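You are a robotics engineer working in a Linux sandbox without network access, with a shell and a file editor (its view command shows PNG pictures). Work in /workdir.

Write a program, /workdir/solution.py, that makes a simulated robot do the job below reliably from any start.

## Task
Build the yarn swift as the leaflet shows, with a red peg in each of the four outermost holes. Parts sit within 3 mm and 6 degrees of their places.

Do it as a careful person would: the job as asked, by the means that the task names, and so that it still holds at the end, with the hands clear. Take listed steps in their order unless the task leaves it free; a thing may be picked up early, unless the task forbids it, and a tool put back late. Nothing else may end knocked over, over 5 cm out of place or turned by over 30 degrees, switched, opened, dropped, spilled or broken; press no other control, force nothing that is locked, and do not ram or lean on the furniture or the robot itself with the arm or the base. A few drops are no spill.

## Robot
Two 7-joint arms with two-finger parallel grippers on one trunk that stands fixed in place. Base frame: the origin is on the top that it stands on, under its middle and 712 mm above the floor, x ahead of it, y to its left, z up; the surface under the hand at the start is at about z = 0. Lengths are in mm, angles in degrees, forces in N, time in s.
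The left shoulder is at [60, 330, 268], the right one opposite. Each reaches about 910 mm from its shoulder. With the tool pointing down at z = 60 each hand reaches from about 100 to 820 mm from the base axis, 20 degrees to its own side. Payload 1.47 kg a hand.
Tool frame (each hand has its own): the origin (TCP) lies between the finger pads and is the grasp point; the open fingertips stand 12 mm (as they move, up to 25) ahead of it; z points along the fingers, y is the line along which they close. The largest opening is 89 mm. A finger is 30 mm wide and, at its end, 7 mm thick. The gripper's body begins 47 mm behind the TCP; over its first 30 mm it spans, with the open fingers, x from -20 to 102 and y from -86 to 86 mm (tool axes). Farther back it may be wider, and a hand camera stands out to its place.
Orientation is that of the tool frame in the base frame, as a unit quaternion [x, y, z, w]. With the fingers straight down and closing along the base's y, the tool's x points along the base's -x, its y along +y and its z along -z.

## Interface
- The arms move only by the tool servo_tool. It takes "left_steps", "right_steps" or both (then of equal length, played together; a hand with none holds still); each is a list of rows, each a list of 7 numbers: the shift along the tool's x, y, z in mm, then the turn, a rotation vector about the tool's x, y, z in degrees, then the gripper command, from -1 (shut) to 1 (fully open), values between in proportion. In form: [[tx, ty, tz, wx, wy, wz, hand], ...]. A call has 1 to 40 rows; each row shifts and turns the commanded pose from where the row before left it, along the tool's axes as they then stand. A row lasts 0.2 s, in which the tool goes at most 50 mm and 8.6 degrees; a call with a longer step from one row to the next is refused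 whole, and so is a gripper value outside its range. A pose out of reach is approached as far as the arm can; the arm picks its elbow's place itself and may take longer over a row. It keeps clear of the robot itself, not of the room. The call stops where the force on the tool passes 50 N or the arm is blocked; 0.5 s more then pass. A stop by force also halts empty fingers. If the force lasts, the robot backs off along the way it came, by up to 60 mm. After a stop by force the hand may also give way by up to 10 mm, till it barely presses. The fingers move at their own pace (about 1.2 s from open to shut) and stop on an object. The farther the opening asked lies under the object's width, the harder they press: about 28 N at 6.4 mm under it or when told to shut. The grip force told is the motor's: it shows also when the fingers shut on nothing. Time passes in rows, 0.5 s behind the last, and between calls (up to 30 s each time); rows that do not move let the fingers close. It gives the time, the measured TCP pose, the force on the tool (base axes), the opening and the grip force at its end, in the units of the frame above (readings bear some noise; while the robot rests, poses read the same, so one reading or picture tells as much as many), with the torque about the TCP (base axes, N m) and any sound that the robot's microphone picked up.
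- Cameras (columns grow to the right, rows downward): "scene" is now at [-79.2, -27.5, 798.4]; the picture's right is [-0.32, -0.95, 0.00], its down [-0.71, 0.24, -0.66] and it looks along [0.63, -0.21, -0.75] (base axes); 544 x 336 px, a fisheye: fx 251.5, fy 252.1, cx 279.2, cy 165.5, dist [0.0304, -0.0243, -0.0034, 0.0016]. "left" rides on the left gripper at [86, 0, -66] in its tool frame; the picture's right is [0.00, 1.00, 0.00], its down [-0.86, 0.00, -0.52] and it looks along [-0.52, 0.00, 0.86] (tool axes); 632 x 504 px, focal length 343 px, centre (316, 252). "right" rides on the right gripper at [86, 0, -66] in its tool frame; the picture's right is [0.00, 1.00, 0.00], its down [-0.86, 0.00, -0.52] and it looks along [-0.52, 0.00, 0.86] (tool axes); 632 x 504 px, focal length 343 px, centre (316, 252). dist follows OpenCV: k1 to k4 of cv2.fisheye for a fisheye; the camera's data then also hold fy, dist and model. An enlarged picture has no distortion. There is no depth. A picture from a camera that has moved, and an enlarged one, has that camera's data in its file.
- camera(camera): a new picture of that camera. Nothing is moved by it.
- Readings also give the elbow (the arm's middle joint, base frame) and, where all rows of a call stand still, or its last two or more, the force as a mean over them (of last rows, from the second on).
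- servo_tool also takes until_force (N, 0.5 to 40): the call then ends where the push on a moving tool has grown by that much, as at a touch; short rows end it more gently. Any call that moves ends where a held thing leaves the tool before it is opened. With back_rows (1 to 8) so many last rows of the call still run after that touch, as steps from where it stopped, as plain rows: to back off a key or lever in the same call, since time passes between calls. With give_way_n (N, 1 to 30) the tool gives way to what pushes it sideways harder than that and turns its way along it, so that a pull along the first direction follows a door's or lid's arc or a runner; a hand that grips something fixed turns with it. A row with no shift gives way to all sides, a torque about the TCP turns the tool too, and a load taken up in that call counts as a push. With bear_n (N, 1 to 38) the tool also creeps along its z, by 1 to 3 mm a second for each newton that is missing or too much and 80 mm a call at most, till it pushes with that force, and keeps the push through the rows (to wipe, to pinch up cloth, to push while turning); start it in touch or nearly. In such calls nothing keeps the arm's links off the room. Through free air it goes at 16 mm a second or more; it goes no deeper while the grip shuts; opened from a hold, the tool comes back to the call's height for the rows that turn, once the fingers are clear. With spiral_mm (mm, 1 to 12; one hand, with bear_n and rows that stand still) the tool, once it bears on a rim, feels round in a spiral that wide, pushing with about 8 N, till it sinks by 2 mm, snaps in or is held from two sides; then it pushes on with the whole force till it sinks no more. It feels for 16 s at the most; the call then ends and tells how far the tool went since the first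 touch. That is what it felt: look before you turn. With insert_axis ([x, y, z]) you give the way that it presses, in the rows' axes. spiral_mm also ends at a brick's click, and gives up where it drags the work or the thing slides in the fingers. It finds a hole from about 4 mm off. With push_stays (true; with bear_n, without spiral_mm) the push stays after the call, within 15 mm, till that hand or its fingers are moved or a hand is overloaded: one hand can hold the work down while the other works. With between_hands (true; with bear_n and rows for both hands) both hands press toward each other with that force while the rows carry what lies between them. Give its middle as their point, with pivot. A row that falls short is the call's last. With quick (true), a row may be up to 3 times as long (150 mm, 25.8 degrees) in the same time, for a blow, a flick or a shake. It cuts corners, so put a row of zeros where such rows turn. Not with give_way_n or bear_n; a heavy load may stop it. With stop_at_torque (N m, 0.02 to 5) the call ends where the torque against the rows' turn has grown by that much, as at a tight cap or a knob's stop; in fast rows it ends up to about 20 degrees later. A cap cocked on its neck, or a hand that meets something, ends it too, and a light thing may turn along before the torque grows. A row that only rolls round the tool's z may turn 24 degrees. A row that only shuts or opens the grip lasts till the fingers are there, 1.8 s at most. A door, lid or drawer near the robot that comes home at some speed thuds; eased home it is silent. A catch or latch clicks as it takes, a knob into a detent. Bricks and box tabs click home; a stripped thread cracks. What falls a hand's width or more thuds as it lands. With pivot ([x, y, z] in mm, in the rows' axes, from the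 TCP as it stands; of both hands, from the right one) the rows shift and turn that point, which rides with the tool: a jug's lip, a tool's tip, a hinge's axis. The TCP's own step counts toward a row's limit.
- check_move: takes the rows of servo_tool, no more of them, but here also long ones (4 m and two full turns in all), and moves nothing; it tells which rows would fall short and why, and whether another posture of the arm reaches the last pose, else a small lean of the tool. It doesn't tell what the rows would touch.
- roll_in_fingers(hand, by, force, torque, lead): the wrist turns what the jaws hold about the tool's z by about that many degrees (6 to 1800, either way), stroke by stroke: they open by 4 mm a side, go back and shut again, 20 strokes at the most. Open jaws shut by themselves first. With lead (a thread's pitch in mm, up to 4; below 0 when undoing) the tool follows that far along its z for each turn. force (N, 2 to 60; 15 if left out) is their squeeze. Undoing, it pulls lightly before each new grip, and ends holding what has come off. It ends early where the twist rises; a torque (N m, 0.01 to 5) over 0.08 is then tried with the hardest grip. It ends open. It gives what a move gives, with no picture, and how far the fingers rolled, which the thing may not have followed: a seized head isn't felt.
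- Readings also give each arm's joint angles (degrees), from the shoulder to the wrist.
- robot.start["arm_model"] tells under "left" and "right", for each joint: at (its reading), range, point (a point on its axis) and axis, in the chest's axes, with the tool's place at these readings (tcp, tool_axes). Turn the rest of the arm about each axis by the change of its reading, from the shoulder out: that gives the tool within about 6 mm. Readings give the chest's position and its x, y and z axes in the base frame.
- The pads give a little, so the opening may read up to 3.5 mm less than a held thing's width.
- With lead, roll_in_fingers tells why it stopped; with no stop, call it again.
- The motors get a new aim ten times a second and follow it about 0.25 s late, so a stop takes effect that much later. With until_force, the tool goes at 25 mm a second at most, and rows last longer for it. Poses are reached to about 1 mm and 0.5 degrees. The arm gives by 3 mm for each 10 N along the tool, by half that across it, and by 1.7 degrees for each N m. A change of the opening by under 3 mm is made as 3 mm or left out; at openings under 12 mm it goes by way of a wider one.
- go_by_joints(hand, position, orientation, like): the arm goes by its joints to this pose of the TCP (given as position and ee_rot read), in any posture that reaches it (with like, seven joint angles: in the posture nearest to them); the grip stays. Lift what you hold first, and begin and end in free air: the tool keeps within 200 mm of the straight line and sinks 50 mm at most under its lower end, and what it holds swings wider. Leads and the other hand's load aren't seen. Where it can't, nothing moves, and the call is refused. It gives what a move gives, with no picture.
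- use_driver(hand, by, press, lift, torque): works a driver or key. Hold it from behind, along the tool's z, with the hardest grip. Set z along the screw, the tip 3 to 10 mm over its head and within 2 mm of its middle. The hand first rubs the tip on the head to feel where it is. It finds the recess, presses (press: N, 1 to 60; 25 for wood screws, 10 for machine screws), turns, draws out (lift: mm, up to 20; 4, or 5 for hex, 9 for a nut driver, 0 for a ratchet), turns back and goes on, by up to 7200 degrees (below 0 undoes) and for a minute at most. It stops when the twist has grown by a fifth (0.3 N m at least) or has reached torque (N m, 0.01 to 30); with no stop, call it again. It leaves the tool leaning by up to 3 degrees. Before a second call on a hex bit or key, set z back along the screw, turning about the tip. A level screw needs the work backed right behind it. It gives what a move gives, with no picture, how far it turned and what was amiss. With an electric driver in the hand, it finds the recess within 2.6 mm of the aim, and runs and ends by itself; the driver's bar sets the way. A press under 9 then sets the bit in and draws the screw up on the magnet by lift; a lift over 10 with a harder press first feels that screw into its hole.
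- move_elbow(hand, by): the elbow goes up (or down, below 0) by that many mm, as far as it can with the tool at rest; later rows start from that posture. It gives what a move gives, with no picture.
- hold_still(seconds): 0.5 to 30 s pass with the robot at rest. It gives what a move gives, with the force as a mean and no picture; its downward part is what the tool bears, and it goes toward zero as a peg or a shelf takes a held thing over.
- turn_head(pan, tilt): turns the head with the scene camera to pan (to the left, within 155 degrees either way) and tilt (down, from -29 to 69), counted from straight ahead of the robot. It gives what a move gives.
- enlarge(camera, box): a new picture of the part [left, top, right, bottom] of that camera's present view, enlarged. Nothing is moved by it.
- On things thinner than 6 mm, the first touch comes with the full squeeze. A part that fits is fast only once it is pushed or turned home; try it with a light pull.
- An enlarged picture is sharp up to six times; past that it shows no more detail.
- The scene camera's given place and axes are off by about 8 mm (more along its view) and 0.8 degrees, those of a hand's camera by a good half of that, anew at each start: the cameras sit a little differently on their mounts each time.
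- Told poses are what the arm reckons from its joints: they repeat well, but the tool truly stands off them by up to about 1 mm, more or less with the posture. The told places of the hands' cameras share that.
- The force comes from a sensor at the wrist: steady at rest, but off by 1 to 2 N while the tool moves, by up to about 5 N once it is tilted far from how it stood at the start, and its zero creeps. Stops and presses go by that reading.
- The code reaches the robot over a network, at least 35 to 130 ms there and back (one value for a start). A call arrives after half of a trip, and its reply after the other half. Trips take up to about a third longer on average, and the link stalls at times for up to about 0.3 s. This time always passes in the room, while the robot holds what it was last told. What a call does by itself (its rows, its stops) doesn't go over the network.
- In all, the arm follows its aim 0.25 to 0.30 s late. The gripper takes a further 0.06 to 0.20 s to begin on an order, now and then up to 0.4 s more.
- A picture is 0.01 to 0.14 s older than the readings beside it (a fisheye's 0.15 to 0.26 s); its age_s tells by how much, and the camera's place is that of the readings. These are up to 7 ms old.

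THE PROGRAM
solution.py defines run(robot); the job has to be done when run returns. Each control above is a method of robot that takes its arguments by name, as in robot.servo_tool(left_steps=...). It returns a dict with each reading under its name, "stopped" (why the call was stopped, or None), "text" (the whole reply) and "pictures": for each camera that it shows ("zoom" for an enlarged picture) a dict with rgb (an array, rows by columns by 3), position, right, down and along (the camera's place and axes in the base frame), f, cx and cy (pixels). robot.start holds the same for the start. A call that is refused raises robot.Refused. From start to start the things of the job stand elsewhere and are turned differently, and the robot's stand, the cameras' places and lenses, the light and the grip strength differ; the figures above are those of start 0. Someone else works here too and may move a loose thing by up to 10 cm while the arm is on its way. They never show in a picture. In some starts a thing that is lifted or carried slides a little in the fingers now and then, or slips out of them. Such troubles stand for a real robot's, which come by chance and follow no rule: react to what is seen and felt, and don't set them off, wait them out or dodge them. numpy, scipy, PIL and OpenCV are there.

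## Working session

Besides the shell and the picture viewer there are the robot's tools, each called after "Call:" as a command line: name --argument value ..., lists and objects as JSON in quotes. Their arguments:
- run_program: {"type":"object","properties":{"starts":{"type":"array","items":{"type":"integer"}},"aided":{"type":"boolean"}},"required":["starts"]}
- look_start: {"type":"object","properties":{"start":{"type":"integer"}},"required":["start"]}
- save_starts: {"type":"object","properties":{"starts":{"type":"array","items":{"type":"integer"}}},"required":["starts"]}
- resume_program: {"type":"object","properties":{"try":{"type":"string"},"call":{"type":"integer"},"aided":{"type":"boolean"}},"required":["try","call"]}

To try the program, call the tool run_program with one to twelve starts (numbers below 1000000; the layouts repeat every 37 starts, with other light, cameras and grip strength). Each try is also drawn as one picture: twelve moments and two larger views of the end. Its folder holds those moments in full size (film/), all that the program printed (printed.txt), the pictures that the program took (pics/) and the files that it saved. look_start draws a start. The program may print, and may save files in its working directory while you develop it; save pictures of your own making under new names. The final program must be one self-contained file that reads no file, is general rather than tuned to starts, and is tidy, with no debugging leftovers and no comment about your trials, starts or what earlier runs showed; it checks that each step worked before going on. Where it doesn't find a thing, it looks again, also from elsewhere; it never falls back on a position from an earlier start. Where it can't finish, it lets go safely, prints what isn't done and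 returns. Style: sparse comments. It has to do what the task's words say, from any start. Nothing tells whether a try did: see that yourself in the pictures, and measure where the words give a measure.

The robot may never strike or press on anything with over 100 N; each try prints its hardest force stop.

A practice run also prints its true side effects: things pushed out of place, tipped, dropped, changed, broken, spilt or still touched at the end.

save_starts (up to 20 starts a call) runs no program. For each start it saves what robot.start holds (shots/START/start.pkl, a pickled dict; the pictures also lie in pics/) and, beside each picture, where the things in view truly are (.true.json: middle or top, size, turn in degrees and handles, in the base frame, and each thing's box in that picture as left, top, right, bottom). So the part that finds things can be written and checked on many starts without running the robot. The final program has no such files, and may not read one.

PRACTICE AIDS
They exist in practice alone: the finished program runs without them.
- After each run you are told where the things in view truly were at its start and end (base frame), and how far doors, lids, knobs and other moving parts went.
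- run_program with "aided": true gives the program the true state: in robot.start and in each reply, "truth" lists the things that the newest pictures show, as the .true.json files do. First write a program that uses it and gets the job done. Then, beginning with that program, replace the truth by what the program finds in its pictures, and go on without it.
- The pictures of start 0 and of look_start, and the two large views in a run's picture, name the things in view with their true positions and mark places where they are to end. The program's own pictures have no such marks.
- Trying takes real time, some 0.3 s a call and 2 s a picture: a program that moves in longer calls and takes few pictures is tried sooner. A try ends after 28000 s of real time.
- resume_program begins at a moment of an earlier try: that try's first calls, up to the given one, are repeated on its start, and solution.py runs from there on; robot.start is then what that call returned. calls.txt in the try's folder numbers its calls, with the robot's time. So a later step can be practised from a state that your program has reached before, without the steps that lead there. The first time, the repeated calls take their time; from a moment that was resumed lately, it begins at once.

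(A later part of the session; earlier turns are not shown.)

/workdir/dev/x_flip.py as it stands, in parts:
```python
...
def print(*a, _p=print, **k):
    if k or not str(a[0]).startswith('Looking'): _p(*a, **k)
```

```bash
cd /workdir
ls runs/078_start151 | head; ls runs/078_start151/pics | wc -l; grep -n 'left the tool' runs/078_start151/calls.txt | cut -c1-300; head -5 runs/078_start151/calls.txt | cut -c1-250; cat dev/pp.py dev/callno.py
```

```text
calls.txt
film
film.png
pics
printed.txt
solution.py
1058
1 1.3 s turn_head
2 2.4 s hold_still
3 2.5 s camera
4 9.7 s servo_tool
5 11.1 s servo_tool
import json,glob,os,sys
d='runs/'+sys.argv[1]; a=int(sys.argv[2]); b=int(sys.argv[3])
out=[]
fs=glob.glob(d+'/pics/*_right.json')+glob.glob(d+'/pics/*_left.json')
for f in sorted(fs, key=lambda f:int(os.path.basename(f).split('_')[0])):
    n=int(os.path.basename(f).split('_')[0]); j=json.load(open(f))
    if a<=n<=b: out.append('%d:%s'%(n,','.join('%d'%v for v in j['position'])))
print(' '.join(out))
import glob,os,sys
d='runs/'+sys.argv[1]
pics=sorted(int(os.path.basename(f).split('_')[0]) for f in glob.glob(d+'/pics/*.json') if not os.path.basename(f).startswith('000'))
calls=[l.split() for l in open(d+'/calls.txt') if l.split()[3] in('camera','enlarge')]
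print(len(pics),len(calls))
for a in sys.argv[2:]: print(a,calls[pics.index(int(a))])
```

View /workdir/runs/078_start151/film.png

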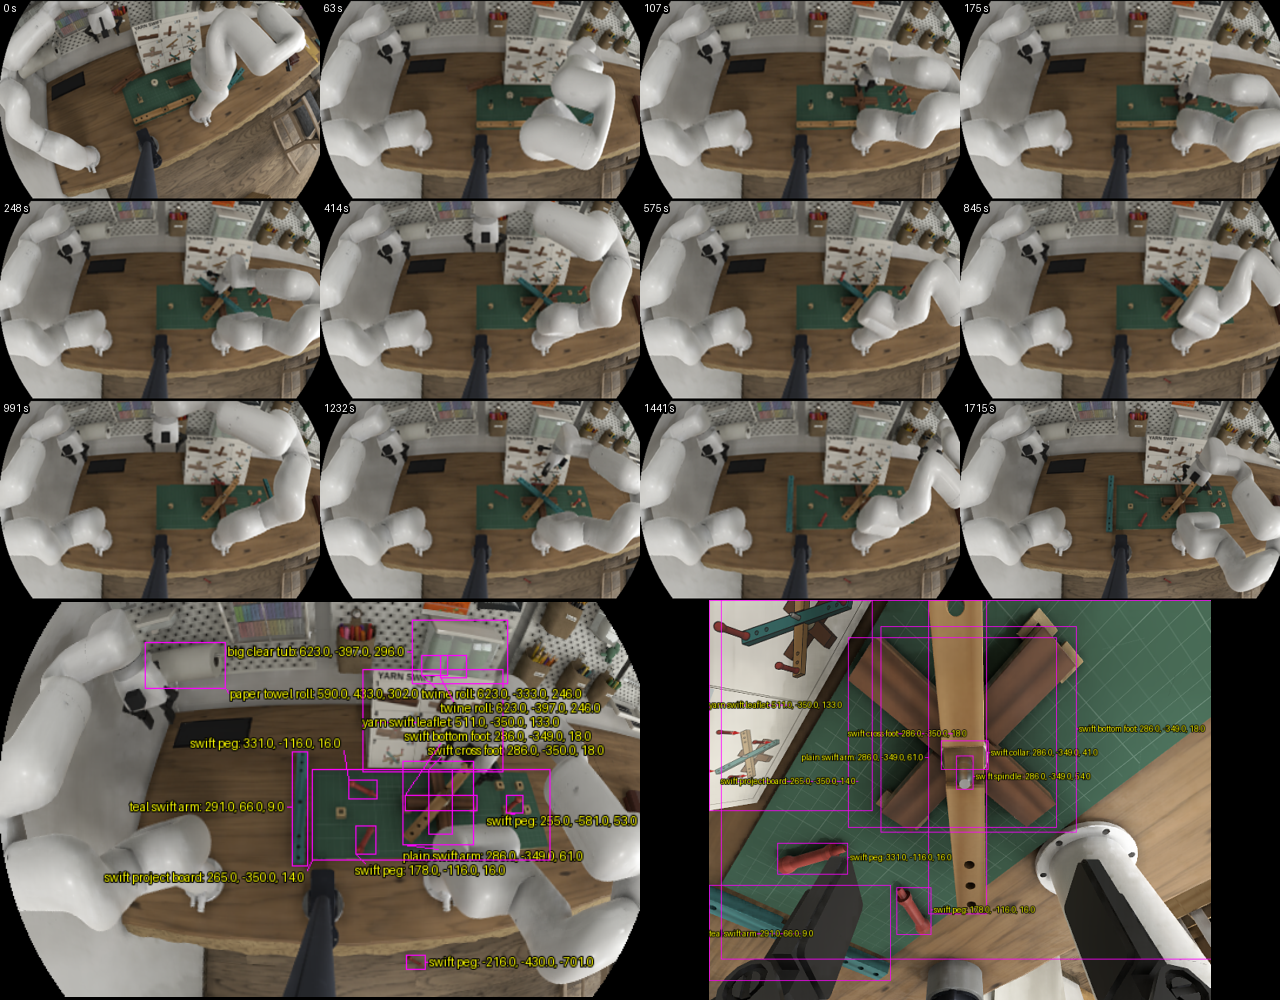

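```bash
cd /workdir && python dev/pp.py 078_start151 150 520; cat runs/078_start151/printed.txt; cat mont.py
```

```text
150:151,-30,176 153:152,-29,139 159:164,-4,129 163:376,-440,220 167:374,-439,195 170:375,-439,145 174:373,-439,204 182:174,-713,177 185:175,-711,140 191:174,-712,130 195:372,-261,223 198:373,-262,196 202:374,-261,146 206:373,-262,206 213:306,-667,206 217:304,-668,167 222:306,-668,172 226:220,-556,221 229:220,-554,197 233:220,-556,194 238:220,-556,185 241:220,-556,176 246:220,-556,173 249:220,-556,175 253:220,-556,235 261:419,-625,231 264:420,-624,193 269:420,-624,196 280:467,-679,397 283:466,-461,397 286:468,-241,396 289:467,-20,395 295:310,-543,199 298:320,-539,161 303:330,-534,154 305:330,-534,154 315:467,-681,396 318:467,-460,395 321:467,-241,396 324:466,-21,396 330:344,-592,182 333:349,-590,143 338:356,-587,143 342:154,-724,136 346:155,-724,110 349:154,-725,105 353:154,-725,164 360:151,-673,184 363:150,-672,145 368:150,-672,136 373:327,-169,351 389:385,-191,438 392:388,-191,395 400:387,-190,384 405:478,-278,242 408:476,-275,215 411:476,-276,215 414:476,-277,215 418:476,-277,205 423:476,-276,200 427:476,-277,199 431:476,-276,199 434:476,-277,197 438:476,-276,257 445:299,-741,234 448:298,-740,193 454:299,-739,196 458:479,-508,245 461:478,-508,217 465:478,-507,208 469:478,-508,199 474:477,-507,259 481:417,-736,208 484:416,-737,167 489:416,-736,172 493:235,-163,217 496:236,-163,193 501:236,-163,183 506:236,-163,197 509:246,-160,185 514:246,-160,175 517:245,-161,175 520:245,-160,174
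Looking again: stopped in row 9 (right hand): the held thing left the tool; the commanded pose is now the measured one
Looking again: there is no way for the peg
Taking the arms off again to get at a peg
Taking the arms off again to get at a peg
Looking again: the fingers met something above the peg
Looking again: the cross foot lies the other way up
Not done: spindle, collar, plain arm, teal arm, peg, peg, peg, peg.
import sys
from PIL import Image, ImageDraw
def mont(files,out,cols=3,rot=0,scale=1.0):
    ims=[Image.open(f).convert('RGB') for f in files]
    if rot: ims=[i.rotate(rot) for i in ims]
    ims=[i.resize((int(i.width*scale),int(i.height*scale)),Image.LANCZOS) for i in ims]
    w=max(i.width for i in ims);h=max(i.height for i in ims)
    M=Image.new('RGB',(w*cols,h*((len(ims)+cols-1)//cols)))
    for k,i in enumerate(ims):
        ImageDraw.Draw(i).text((3,3),'/'.join(files[k].split('/')[-3:]),fill=(255,255,0))
        M.paste(i,((k%cols)*w,(k//cols)*h))
    M.save(out)
if __name__=='__main__':
    mont(sys.argv[5:],sys.argv[1],int(sys.argv[2]),int(sys.argv[3]),float(sys.argv[4]))
```

```bash
cd /workdir && P=runs/078_start151/pics; python mont.py /tmp/m.png 3 0 0.7 $P/269_right.png $P/280_right.png $P/283_right.png $P/295_right.png $P/305_right.png $P/315_right.png $P/318_right.png $P/321_right.png $P/330_right.png; python dev/callno.py 078_start151 269 280 305 315; sed -n 195,250p runs/078_start151/calls.txt | tr '\n' ';'
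```

```text
526 526
269 ['238', '324.4', 's', 'camera']
280 ['248', '335.5', 's', 'camera']
305 ['272', '371.8', 's', 'camera']
315 ['281', '387.6', 's', 'camera']
195 270.0 s enlarge;196 270.2 s check_move;197 273.4 s servo_tool;198 273.4 s camera;199 273.5 s enlarge;200 276.6 s servo_tool;201 276.6 s camera;202 276.7 s enlarge;203 278.9 s servo_tool;204 279.0 s camera;205 279.1 s enlarge;206 288.1 s servo_tool;207 295.3 s servo_tool;208 295.3 s camera;209 295.4 s enlarge;210 298.0 s servo_tool;211 298.1 s camera;212 298.2 s enlarge;213 300.0 s servo_tool;214 301.2 s servo_tool;215 302.4 s servo_tool;216 302.5 s camera;217 302.6 s enlarge;218 304.4 s servo_tool;219 304.4 s camera;220 304.5 s enlarge;221 306.2 s servo_tool;222 308.2 s servo_tool;223 308.2 s camera;224 308.3 s enlarge;225 310.0 s move_elbow;226 310.8 s check_move;227 312.0 s servo_tool;228 312.1 s check_move;229 314.9 s servo_tool;230 314.9 s camera;231 315.0 s enlarge;232 317.9 s servo_tool;233 317.9 s camera;234 318.0 s enlarge;235 320.9 s servo_tool;236 322.4 s servo_tool;237 324.4 s servo_tool;238 324.4 s camera;239 324.5 s enlarge;240 324.8 s check_move;241 327.2 s servo_tool;242 328.4 s servo_tool;243 329.6 s servo_tool;244 330.5 s move_elbow;245 332.7 s servo_tool;246 332.8 s check_move;247 335.4 s servo_tool;248 335.5 s camera;249 335.6 s check_move;250 338.4 s servo_tool;
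```

View /tmp/m.png

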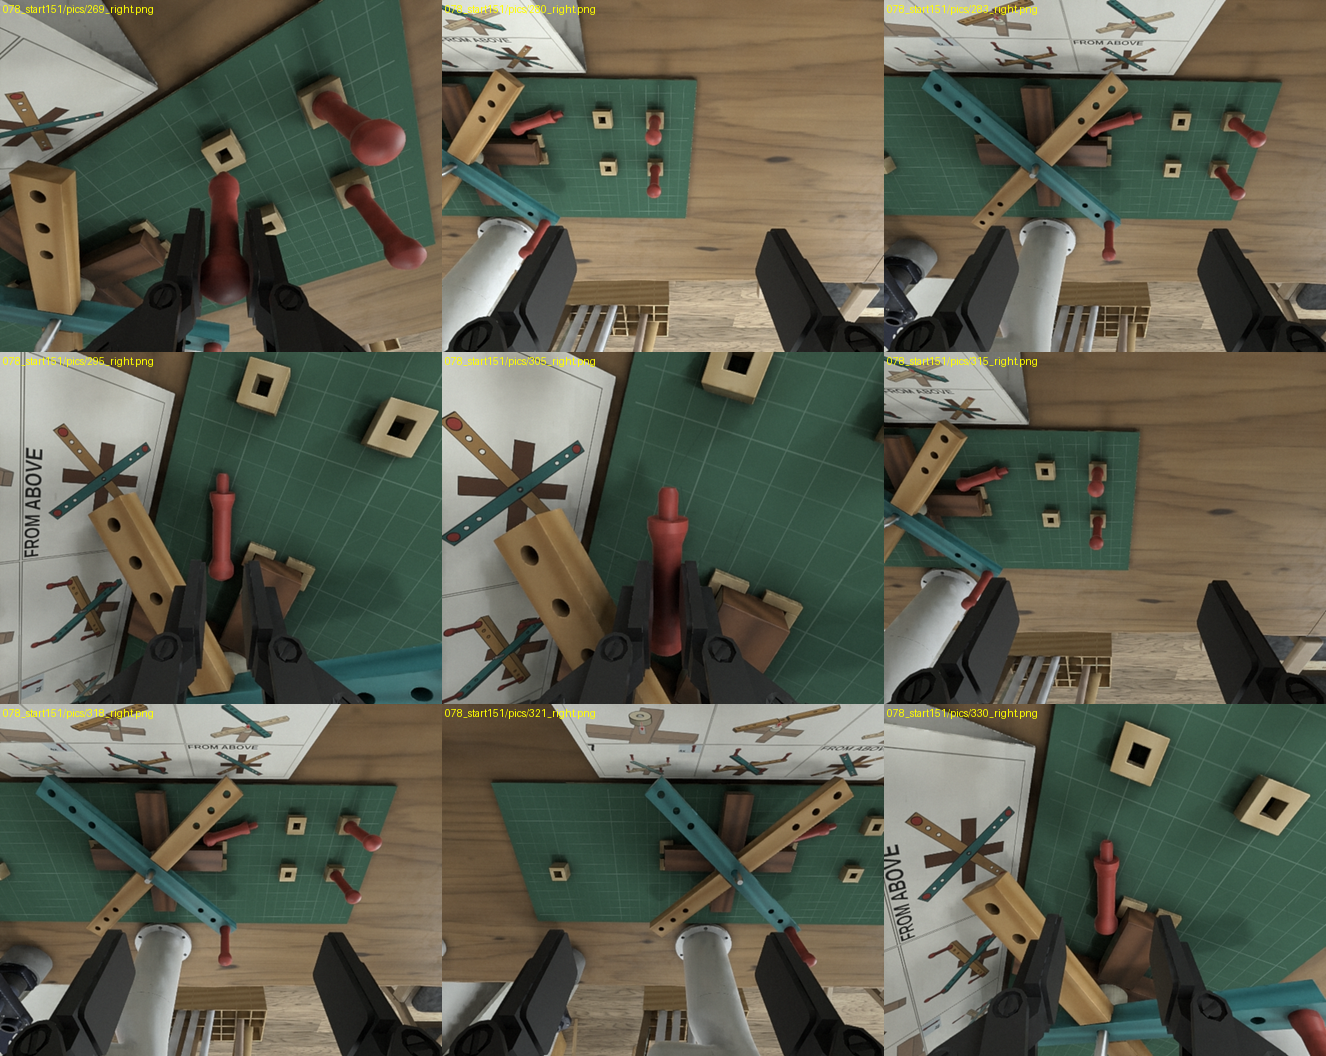

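```bash
cd /workdir && python dev/pp.py 078_start151 480 640; P=runs/078_start151/pics; ls $P | awk -F_ '$1>=481 && $1<=560' | grep png | tr '\n' ' '
```

```text
481:417,-736,208 484:416,-737,167 489:416,-736,172 493:235,-163,217 496:236,-163,193 501:236,-163,183 506:236,-163,197 509:246,-160,185 514:246,-160,175 517:245,-161,175 520:245,-160,174 523:246,-160,175 527:246,-160,167 531:246,-160,227 539:467,-19,394 542:468,-241,396 546:466,-461,396 549:466,-680,396 552:442,-289,265 556:439,-410,266 560:446,-300,265 564:436,-421,265 568:444,-283,265 572:439,-406,265 577:442,-273,266 581:441,-394,265 586:468,8,396 589:467,-231,394 592:467,-470,395 595:468,-711,396 606:447,-314,265 610:435,-434,266 614:449,-324,265 619:432,-444,266 632:468,-710,394 635:465,-470,395 638:468,-231,396
481_right.png 482_zoom.png 484_right.png 485_zoom.png 489_right.png 490_zoom.png 493_right.png 494_zoom.png 496_right.png 497_zoom.png 501_right.png 502_zoom.png 506_right.png 507_zoom.png 509_right.png 510_zoom.png 514_right.png 515_zoom.png 517_right.png 518_zoom.png 520_right.png 521_zoom.png 523_right.png 524_zoom.png 527_right.png 528_zoom.png 531_right.png 532_zoom.png 539_right.png 542_right.png 546_right.png 549_right.png 552_right.png 553_zoom.png 556_right.png 557_zoom.png 560_right.png 
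```

```bash
cd /workdir && P=runs/078_start151/pics; python mont.py /tmp/m.png 3 0 0.7 $P/474_right.png $P/493_right.png $P/496_right.png $P/501_right.png $P/506_right.png $P/509_right.png $P/527_right.png $P/531_right.png $P/542_right.png; python dev/callno.py 078_start151 493 496 501 506 509
```

```text
526 526
493 ['451', '630.6', 's', 'camera']
496 ['454', '633.9', 's', 'camera']
501 ['458', '650.3', 's', 'camera']
506 ['463', '667.4', 's', 'camera']
509 ['466', '669.8', 's', 'camera']
```

View /tmp/m.png

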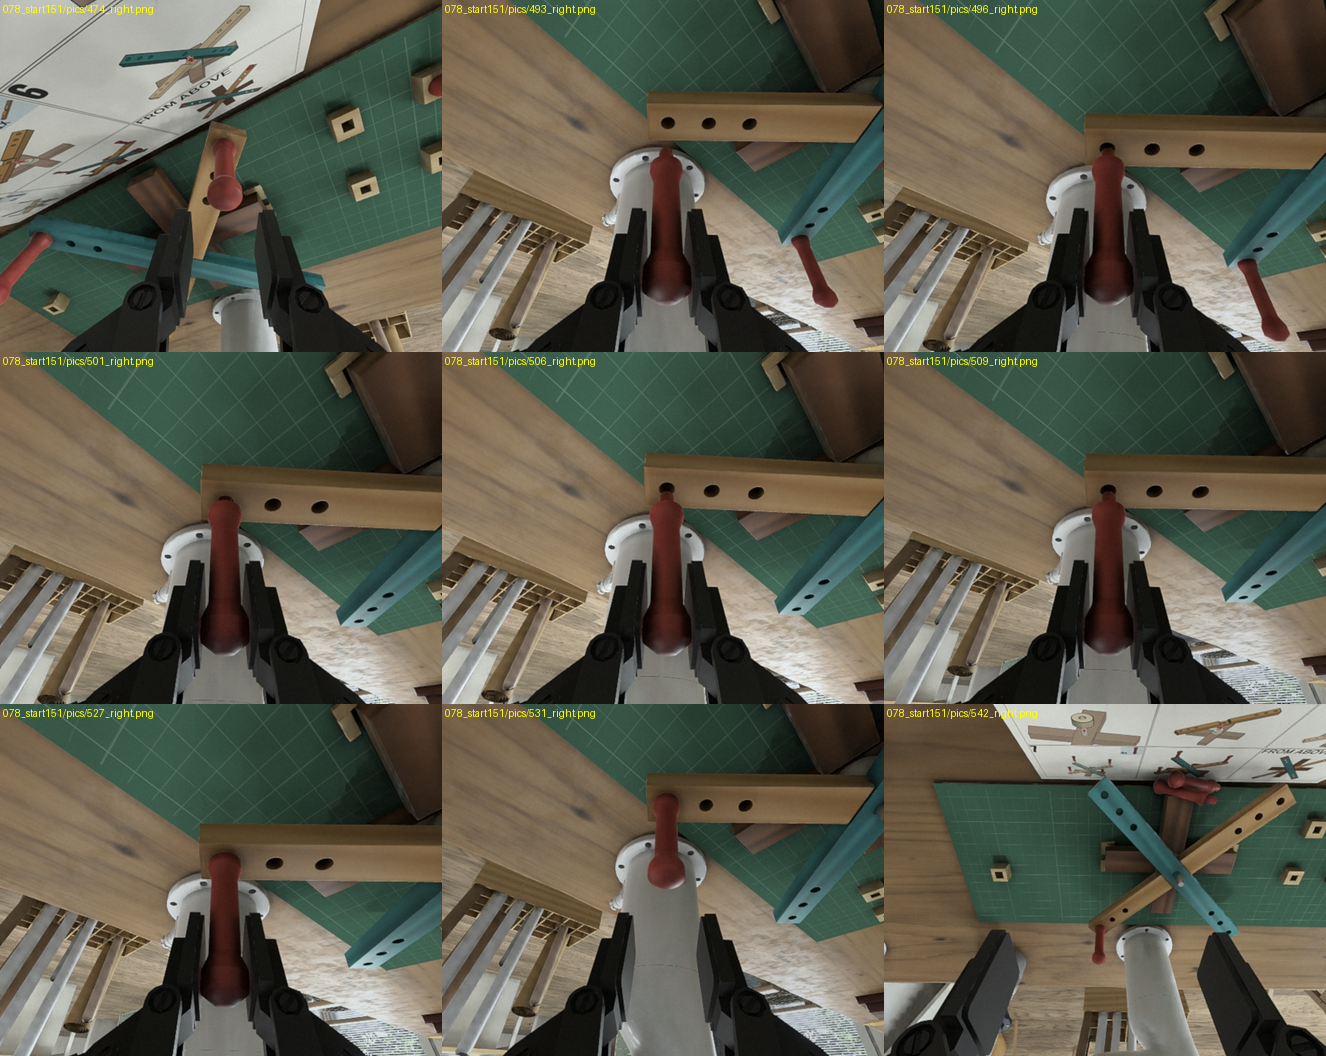

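```bash
cd /workdir
ls dev
```

```text
brd.py
cal1.py
callno.py
calset.py
caltest.py
caltest2.py
col.py
common.py
dim.py
dim2.py
ed.py
err.py
final_044.py
final_049.py
final_056.py
final_058.py
final_067.py
final_078.py
first.py
gap.py
j2.py
joints.py
lying.pkl
lying.pkl2
mini.py
mkstate.py
o1.py
p.py
pp.py
probe.py
probe2.py
q.py
r.py
recorder.py
rel.py
rel2.py
rel3.py
relz.py
show.py
spin.py
spin2.py
spin3.py
spin4.py
state.py
t_127.py
t_cal.py
t_drag.py
t_lin.py
t_pick.py
t_search.py
tilt.py
tr.py
v.py
wo.py
x_cycle.py
x_drop.py
x_first.py
x_flip.py
x_foot.py
x_groove.py
x_hand.py
x_joint.py
x_k.py
x_leaf.py
x_low.py
x_over.py
x_rub.py
x_snap.py
x_tilt.py
x_under.py
```

```bash
cd /workdir && P=runs/078_start151/pics; python mont.py /tmp/m.png 3 0 0.7 $P/497_zoom.png $P/502_zoom.png $P/507_zoom.png $P/510_zoom.png $P/515_zoom.png $P/528_zoom.png; sed -n 448,470p runs/078_start151/calls.txt | tr '\n' ';'; cat src/b_shapes.py
```

```text
448 622.9 s enlarge;449 623.2 s check_move;450 630.6 s servo_tool;451 630.6 s camera;452 630.7 s enlarge;453 633.8 s servo_tool;454 633.9 s camera;455 634.0 s enlarge;456 643.1 s servo_tool;457 650.3 s servo_tool;458 650.3 s camera;459 650.4 s enlarge;460 659.5 s servo_tool;461 665.5 s servo_tool;462 667.3 s servo_tool;463 667.4 s camera;464 667.4 s enlarge;465 669.7 s servo_tool;466 669.8 s camera;467 669.9 s enlarge;468 679.0 s servo_tool;469 686.2 s servo_tool;470 686.2 s camera;
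# ---------------------------------------------------------------- the kit

X, Y, Z = np.eye(3)


def line_edge(a, b, first, second, pitch=4.0):
    """Samples of an edge: point, tangent and the normals of its two faces."""
    a, b = np.array(a, float), np.array(b, float)
    length = norm(b - a)
    return [(a + (b - a) * s / length, unit(b - a), first, second)
            for s in spread(1, length - 1, pitch)]


def ring_edge(centre, radius, normal, count=20):
    return [(centre + radius * (np.cos(a) * X + np.sin(a) * Y), np.cos(a) * Y - np.sin(a) * X,
             normal, normal) for a in np.arange(count) * 2 * np.pi / count]


def facing(edges, eye):
    sight = unit(eye - edges[:, 0])
    return np.einsum("nki,ni->nk", edges[:, 2:], sight)


class Shape:
    is_round, bright, axis = False, False, X

    @cached_property
    def body(self):
        return np.vstack([surface(solid, 10) for solid in self.solids])


class Bar(Shape):
    """A bar along x with a half lap in its middle, open to +z (lap=1) or -z (lap=-1)."""

    def __init__(self, colour, size, lap, bore, peg_holes=()):
        self.colour, self.half, self.lap = colour, np.array(size) / 2, lap
        l, w, h = self.half
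        gap, bevel = w + 0.4, 2.0
        top = lap * Z
        self.solids = [box((-l, -gap), (-w, w), (-h, h)), box((gap, l), (-w, w), (-h, h)),
                       box((-gap - 1, gap + 1), (-w, w), (0, -lap * h))]
        edges = []
        for s in (-1, 1):
            edges += line_edge((-l, s * w, -lap * h), (l, s * w, -lap * h), s * Y, -top)
            edges += line_edge((-gap, s * w, 0), (gap, s * w, 0), s * Y, top)
            edges += line_edge((s * gap, -w, 0), (s * gap, w, 0), top, top)
            x = s * (gap + bevel)
            edges += line_edge((x, -w, lap * h), (x, w, lap * h), top, top)
            for t in (-1, 1):
                edges += line_edge((x, t * w, lap * h), (s * l, t * w, lap * h), t * Y, top)
                edges += line_edge((s * l, -w, t * h), (s * l, w, t * h), s * X, t * Z, 2)
                edges += line_edge((s * l, t * w, -h), (s * l, t * w, h), s * X, t * Y, 2)
                edges += line_edge((s * gap, t * w, 0), (s * gap, t * w, lap * (h - bevel)),
                                   -s * X, t * Y, 2)
        self.probes = np.array([e for e in edges if abs(e[0][0]) > gap + bevel][::4])
        self.core = np.outer(np.linspace(-0.85, 0.85, 6) * l, X)
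        self.rests = [(np.eye(4), h)] * 3 + [(turn(x=90), w)]
        holes = [(0 * Z, bore / 2, top), (-h * top, bore / 2, -top)]
        holes += [(s * x * X + t * h * Z, 5.3, t * Z)
                  for x in peg_holes for s in (-1, 1) for t in (-1, 1)]
        for hole in holes:
            edges += ring_edge(*hole)
        self.edges = np.array(edges)
        self.holes = np.array([(centre, normal) for centre, _, normal in holes])

    def outline(self, eye):
        edges = self.edges[facing(self.edges, eye).max(1) > 0.05]
        hidden = np.any([s.hides(edges[:, 0], eye, -0.6) for s in self.solids], 0)
        return edges[~hidden, 0], edges[~hidden, 1]


class Turned(Shape):
    """A turned part along z, given by its profile of (radius, z) from the bottom up."""

    is_round, axis = True, Z

    def __init__(self, colour, profile, solids, bore=0.0):
        self.colour, self.profile, self.solids = colour, np.array(profile, float), solids
        r, z = self.profile.T
        self.half = np.array([r.max(), r.max(), z.max()])
        closed = np.vstack([(0, z[0]), self.profile, (0, z[-1])])
        along = unit(np.diff(closed, axis=0))
        normals = along[:, ::-1] * (1, -1)
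        rims = []
        for (radius, height), below, above in zip(self.profile, normals, normals[1:]):
            for point, tangent, _, _ in ring_edge(height * Z, radius, Z, int(12 + 2 * radius)):
                out = unit(point * (1, 1, 0))
                rims.append((point, tangent, below[0] * out + below[1] * Z,
                             above[0] * out + above[1] * Z))
        holes = [(z[0] * Z, -Z), (z[-1] * Z, Z)] if bore else []
        for centre, normal in holes:
            rims += ring_edge(centre, bore / 2, normal)
        self.holes = np.array(holes).reshape(-1, 2, 3)
        self.edges = np.array(rims)
        self.flanks = np.array([(*(a + (b - a) * s / norm(b - a)), *normal)
                                for a, b, normal in zip(self.profile, self.profile[1:], normals[1:])
                                for s in spread(0, norm(b - a), 2.0) if normal[0] > 0.1])
        facets = [apply(turn(z=a), [(radius, 0, height), Z, (0.966, 0.259, 0), (0.966, -0.259, 0)])
                  for radius, height, _, _ in self.flanks[1::4] for a in range(0, 360, 30)]
        ends = self.edges[np.abs(self.edges[:, 0, 2]) > 0.85 * z.max()]
        self.probes = np.vstack([facets, ends[::2]])
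        self.core = (np.array([e[0] for e in ring_edge(0 * Z, 14, Z, 6)]) if bore
                     else np.outer(np.linspace(-0.85, 0.85, 6) * z.max(), Z))
        self.rests = [(np.eye(4), z.max()), (turn(y=90), r.max())]

    def outline(self, eye):
        faces = facing(self.edges, eye)
        sharp = np.einsum("ni,ni->n", self.edges[:, 2], self.edges[:, 3])
        crease = (sharp < 0.6) | (sharp > 0.9999)
        rims = self.edges[(faces.max(1) > 0) & ((faces.min(1) < 0) | crease)]
        r, z, nr, nz = self.flanks.T
        cosine = (r - nz * (eye[2] - z) / nr) / max(norm(eye[:2]), 1e-6)
        seen = np.abs(cosine) < 1
        points, tangents = [rims[:, 0]], [rims[:, 1]]
        for side in (-1, 1):
            a = np.arctan2(eye[1], eye[0]) + side * np.arccos(np.clip(cosine, -1, 1))
            points.append(np.stack([r * np.cos(a), r * np.sin(a), z], 1)[seen])
            tangents.append(np.stack([-nz * np.cos(a), -nz * np.sin(a), nr], 1)[seen])
        points, tangents = np.vstack(points), np.vstack(tangents)
        ray = points[:, None] + unit(eye - points)[:, None] * np.arange(1.5, 100, 2)[:, None]
        limit = np.interp(ray[..., 2], self.profile[:, 1], self.profile[:, 0], -1, -1)
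        free = (norm(ray[..., :2]) > limit - 0.2).all(1)
        return points[free], tangents[free]


class Lines(Shape):
    """Fixed edges, or painted lines if bright."""

    def __init__(self, edges, bright=False):
        self.edges, self.bright = np.array(edges), bright

    def outline(self, eye):
        edges = self.edges[facing(self.edges, eye).max(1) > 0.05]
        return edges[:, 0], edges[:, 1]


def rectangle(x, y, half_x, half_y, z, pitch):
    corners = [(x + a * half_x, y + b * half_y, z) for a, b in ((1, 1), (1, -1), (-1, -1), (-1, 1))]
    return [e for i in range(4) for e in line_edge(corners[i - 1], corners[i], Z, Z, pitch)]


PEG_HOLES, PEG_SHOULDER = (105, 135, 165), -31
ARM_HEIGHT = 43  # over the middle of the feet
LAP_PLAY = 1.4  # how far one arm turns before it takes the other along
TEAL_ROCK = 1.9  # how far the same play lets an end of the teal arm rest above or below level
BOTTOM_FOOT = Bar("brown", (220, 40, 24), 1, 13.3)
CROSS_FOOT = Bar("brown", (220, 40, 24), -1, 13.3)
PLAIN_ARM = Bar("beech", (360, 32, 18), 1, 13.4, PEG_HOLES)
TEAL_ARM = Bar("teal", (360, 32, 18), -1, 13.4, PEG_HOLES)
COLLAR = Turned("cream", [(19, -11), (20, -10), (20, 10), (19, 11)],
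                [post(0, 0, 20, (-11, 11))], bore=13)
SPINDLE = Turned("steel", [(4.1, -44), (6, -41), (6, 34.3), (3.8, 44)], [post(0, 0, 6, (-44, 44))])
PEG = Turned("red", [(3.5, -46), (4.95, -43.5), (4.95, -31), (10, -31), (10, -26.5), (7.5, -17),
                     (7.5, 26), (11, 34.5), (10.7, 41), (4.2, 46)],
             [post(0, 0, 5, (-46, -31)), post(0, 0, 10, (-31, -22)), post(0, 0, 7.5, (-22, 30)),
              post(0, 0, 11, (30, 46))])
PINS = (SPINDLE, PEG)
THREADED = (COLLAR, PLAIN_ARM, TEAL_ARM)  # these go over the spindle

MAT_TOP = 6.0
MAT_EDGE = Lines(rectangle(0, 0, 140, 380, MAT_TOP, 6))
MAT_GRID = Lines([((x + d, y, MAT_TOP), X, Z, Z) for x in range(-120, 120, 20)
                  for y in range(-360, 361, 20) for d in (7, 13)] +
                 [((x, y + d, MAT_TOP), Y, Z, Z) for x in range(-120, 121, 20)
                  for y in range(-360, 360, 20) for d in (7, 13)], bright=True)
JIG = shift(20, 0, 18) @ turn(z=90)
SPINDLE_STAND = shift(-10, 300, 50)
PEG_STANDS = [shift(x, y, 53) for y in (-230, -315) for x in (-10, 80)]
```

View /tmp/m.png

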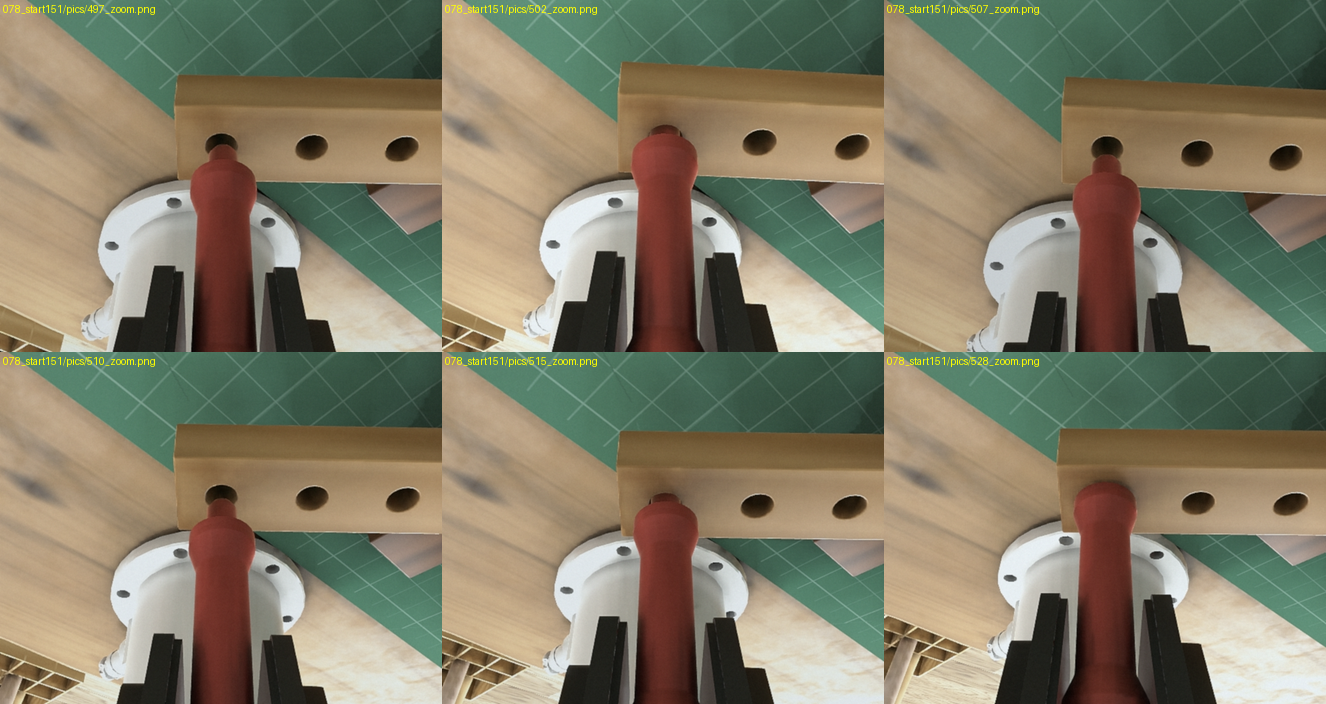

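```bash
cd /workdir; cat dev/recorder.py; echo ------; cat dev/x_k.py; echo -----; cat build.py; python dev/callno.py 067_start137 417 421; python dev/pp.py 067_start137 405 425
```

```text
# ================================================================ development only
import pickle, time, traceback
np.set_printoptions(precision=1, suppress=True, linewidth=200)
_LOG = open('log.txt', 'w')
_REC = open('views.pkl', 'wb')
_S = dict(truth={}, n=0, job=None, calls=0, t=0)
_NAMES = {'cross foot': 'swift cross foot', 'collar': 'swift collar', 'plain arm': 'plain swift arm', 'teal arm': 'teal swift arm',
          'peg': 'swift peg', 'spindle': 'swift spindle', 'bottom foot': 'swift bottom foot'}
def note(*a):
    print('[%d %.0f]' % (_S['calls'], _S['t']), *a, file=_LOG, flush=True)
def moved(a, b):
    return np.r_[b[:3, 3] - a[:3, 3], untwist(b @ inv(a))[3:]]
def truth(part, pose):
    c = [t for t in _S['truth'] or [] if t['name'] == _NAMES[part.name]]
    if not c or pose is None: return ''
    t = min(c, key=lambda t: norm(pose[:3, 3] - t['centre']))
    return 'T %s %s/%s e%s' % (t['centre'], t['yaw'], t['tilt'], np.round(pose[:3, 3] - t['centre'], 1))
class _Robot:
    def __init__(s, r): s._r = r; s.start = r.start; s.Refused = r.Refused
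    def __getattr__(s, name):
        f = getattr(s._r, name)
        def call(**kw):
            _S['calls'] += 1
            r = f(**kw)
            _S['t'] = r.get('t', _S['t'])
            if name == 'camera': _S['truth'] = r.get('truth')
            if name == 'check_move':
                if 'fall short' in r['text']: note('   .check', r['text'][:150])
            elif r.get('stopped') or r.get('heard') or 'out of reach' in r['text'] and name != 'move_elbow':
                h = _S['job'].arm.name if _S['job'].arm else 'right'
                note('   .%s' % name, r.get('stopped'), r.get('heard', ''), 'OUT OF REACH' * ('out of reach' in r['text']), r.get(h + '_position'), r.get(h + '_contact_force'), r.get(h + '_opening'))
            return r
        return call
_view = Arm.view
def _rec_view(self, picture):
    v = _view(self, picture); v.id = _S['n']; _S['n'] += 1
    j = _S['job']
    pickle.dump(dict(id=v.id, png=cv2.imencode('.png', v.rgb, [cv2.IMWRITE_PNG_COMPRESSION, 1])[1], pic={k: x for k, x in picture.items() if k != 'rgb'},
                     tool=self.pose, opening=self.opening, mount=self.mount_error.copy(), truth=_S['truth'], tint=getattr(j, 'tint', None), board=j.board,
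                     parts=[(p.name, p.pose) for p in j.parts], held=j.parts.index(j.held) if j.held else None, in_hand=getattr(j, 'in_hand', None), arm=self.name,
                     readings={k: x for k, x in self.readings.items() if k not in ('pictures', 'truth', 'text')}), _REC)
    _REC.flush()
    return v
Arm.view = _rec_view
_init = Job.__init__
def _job_init(self, robot):
    _init(self, robot); _S['job'] = self
Job.__init__ = _job_init
_run = run
def run(robot):
    t0, c0 = time.time(), time.process_time()
    try:
        _run(_Robot(robot))
    except Exception:
        note('CRASH', traceback.format_exc()); print('CRASH', traceback.format_exc()[-200:])
    note('real %.0f cpu %.0f pictures %d' % (time.time() - t0, time.process_time() - c0, _S['n']))
------

def run(robot):
    j = restore(robot); arm = j.arm; part = j.held
    seat = min(j.holes, key=lambda h: norm(h.pose[:3, 3] - part.centre))
    seat = seat.turned(turn(z=heading((inv(seat.pose) @ part.pose)[:, 0])))
    robot.turn_head(pan=-30, tilt=58)
    def state():
        T = robot.camera(camera='scene')['truth']
        return ' | '.join('%s %s %s/%s' % (t['name'].replace('swift', '').strip()[:2], ','.join('%d' % x for x in t['centre']), int(t['yaw']), t['tilt']) for t in T if t['name'] in ('swift peg', 'plain swift arm', 'swift bottom foot') and t['centre'][1] > -500), sum(t['name'] == 'swift peg' and t['centre'][2] > 90 for t in T)
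    j.align(seat); start = arm.pose; rng = np.random.default_rng(0); R = seat.base.pose[:3, :3]; n0 = state()[1]
    for k in range(40):
        off = R @ (rng.uniform(-0.8, 0.8), rng.uniform(-0.6, 0.6), 0)
        path = [shift(*off + R[:, 0] * 1.6 * (-1) ** i - (3 + d) * UP) @ start for i, d in enumerate(np.arange(0, 6, 0.4))]
        path = [shift(*off) @ start] + path + [shift(*off - 9.5 * UP) @ start, shift(*off - 18.7 * UP) @ start]
        for way in (path, path[::-1]):
            arm.readings.pop('heard', None)
            t = arm.move(way, stride=1.5, touch=5)
            s, n = state()
            note(k, t, s)
            if n < n0:
                print('kick', k, way is path, s); return
    print('no kick')
-----
import glob,sys,os
src=''.join(open(f).read() for f in sorted(glob.glob('/workdir/src/[a-z]_*.py')))
if 'final' in sys.argv:
    src=''.join(l for l in src.splitlines(True) if not l.rstrip().endswith('#D'))
else:
    for a in sys.argv[1:]: src+=open(a).read()
    src+=open('/workdir/dev/recorder.py').read()
compile(src,'solution.py','exec')
open('/workdir/solution.py','w').write(src); print(len(src.splitlines()),'lines')
580 580
417 ['377', '551.3', 's', 'camera']
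421 ['381', '568.0', 's', 'camera']
409:387,-639,197 413:478,-409,245 417:476,-409,218 421:476,-409,208
```

```bash
cd /workdir && cat > solution.py <<'EOF'
def run(robot):
    r = robot.camera(camera='right')
    print(r['right_position'], r['right_ee_rot'], r['right_contact_force'], r['right_torque'], r['right_opening'], r['right_gripper_force'])
    seen = []
    for cam in ('right', 'scene'):
        for t in robot.camera(camera=cam)['truth']:
            if 'swift' in t['name'] and 'leaflet' not in t['name'] and (t['name'], t['centre']) not in seen:
                seen.append((t['name'], t['centre']))
                print({k: v for k, v in t.items() if k not in ('box', 'size')})
EOF
```

```text
(no output)
```

Call:
resume_program --try "078_start151" --call 455 --aided true

```text
start 151: the program crashed; ended at 634 s after 1 calls; force stops 0; side effects: swift peg3 is still touched; picture: runs/079_start151/film.png
truly, at the start (base frame, mm): swift cross foot middle [409.0, -17.0, 18.0], turned 111.0 degrees; swift collar middle [325.0, -165.0, 17.0], turned -20.0 degrees; plain swift arm middle [150.0, -155.0, 15.0], turned -90.0 degrees; teal swift arm middle [130.0, -595.0, 15.0], turned 111.0 degrees; swift peg middle [255.0, -580.0, 53.0], turned -90.0 degrees; swift peg middle [255.0, -665.0, 53.0], turned -90.0 degrees; swift peg middle [345.0, -580.0, 53.0], turned -90.0 degrees; swift peg middle [345.0, -665.0, 53.0], turned -90.0 degrees; felt pen middle [612.0, -80.0, 302.0], turned -99.0 degrees; felt pen middle [612.0, -95.0, 302.0], turned 50.0 degrees; felt pen middle [612.0, -124.0, 298.0], turned 56.0 degrees; felt pen middle [629.0, -113.0, 295.0], turned -165.0 degrees; jute pouch middle [635.0, -93.0, 310.0],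 turned -90.0 degrees; sealed crayon case middle [625.0, 136.0, 422.0], turned -90.0 degrees; twine roll middle [623.0, -333.0, 322.0], turned -90.0 degrees; twine roll middle [623.0, -333.0, 246.0], turned -90.0 degrees
truly, at the end (base frame, mm): swift cross foot middle [285.0, -351.0, 18.0], turned 0.0 degrees; swift collar middle [284.0, -351.0, 41.0], turned -64.0 degrees; plain swift arm middle [285.0, -351.0, 61.0], turned 136.0 degrees; teal swift arm middle [285.0, -351.0, 61.0], turned -134.0 degrees; swift peg middle [170.0, -468.0, 103.0], turned -91.0 degrees; swift peg middle [400.0, -233.0, 99.0], turned -132.0 degrees; swift peg middle [167.0, -236.0, 119.0], turned 15.0 degrees; swift bottom foot middle [285.0, -351.0, 18.0], turned -90.0 degrees; swift project board middle [265.0, -350.0, 14.0], turned -90.0 degrees; paper towel roll middle [590.0, 433.0, 302.0], turned 90.0 degrees; yarn swift leaflet middle [510.0, -350.0, 133.0], turned -90.0 degrees; sealed crayon case middle [625.0, 136.0, 422.0], turned -90.0 degrees; left socket flap middle [579.0, 400.0, 4.0], turned to -0.0 degrees (shut 0.0, open 95.0)
truly, parts that move: left socket flap turns from 0 (shut) to 95 (open) degrees: -0 at the start, -0 to -0 on the way, -0 at the end
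Traceback (most recent call last):
  File "solution.py", line 3, in run
    print(r['right_position'], r['right_ee_rot'], r['right_contact_force'], r['right_torque'], r['right_opening'], r['right_gripper_force'])
          ~^^^^^^^^^^^^^^^^^^
KeyError: 'right_position'
```

```bash
cd /workdir && cat > solution.py <<'EOF'
def run(robot):
    r = robot.hold_still(seconds=0.5)
    print(r['right_position'], r['right_ee_rot'], r['right_contact_force'], r['right_torque'], r['right_opening'], r['right_gripper_force'])
    seen = []
    for cam in ('right', 'scene'):
        for t in robot.camera(camera=cam)['truth']:
            if 'swift' in t['name'] and 'leaflet' not in t['name'] and (t['name'], t['centre']) not in seen:
                seen.append((t['name'], t['centre']))
                print({k: v for k, v in t.items() if k not in ('box', 'size')})
EOF
cat dev/relz.py; python dev/relz.py 2>&1 | tail -30 | cut -c1-400
```

```text
exec(open('/workdir/dev/common.py').read())
import json
for run in sys.argv[1:]:
    rows=[]
    for d in sorted(glob.glob(f'/workdir/runs/{run}_start*')):
        T=[]
        fs=glob.glob(d+'/pics/*_right.json')+glob.glob(d+'/pics/*_left.json')
        for f in sorted(fs,key=lambda f:int(os.path.basename(f).split('_')[0])):
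            j=json.load(open(f)); T.append((frame(np.column_stack([j[k] for k in('right','down','along')]),j['position'])@inv(CAMERA_MOUNT))[:3,3])
        z=[a[2] for a,b in zip(T,T[1:]) if abs(b[2]-a[2]-60)<3 and norm((b-a)[:2])<4 and 128<a[2]<142]
        if len(z)>=4: rows.append('%s:%+.1f'%(d.split('start')[1],z[0]-z[1]))
    print(run,' '.join(rows))
```

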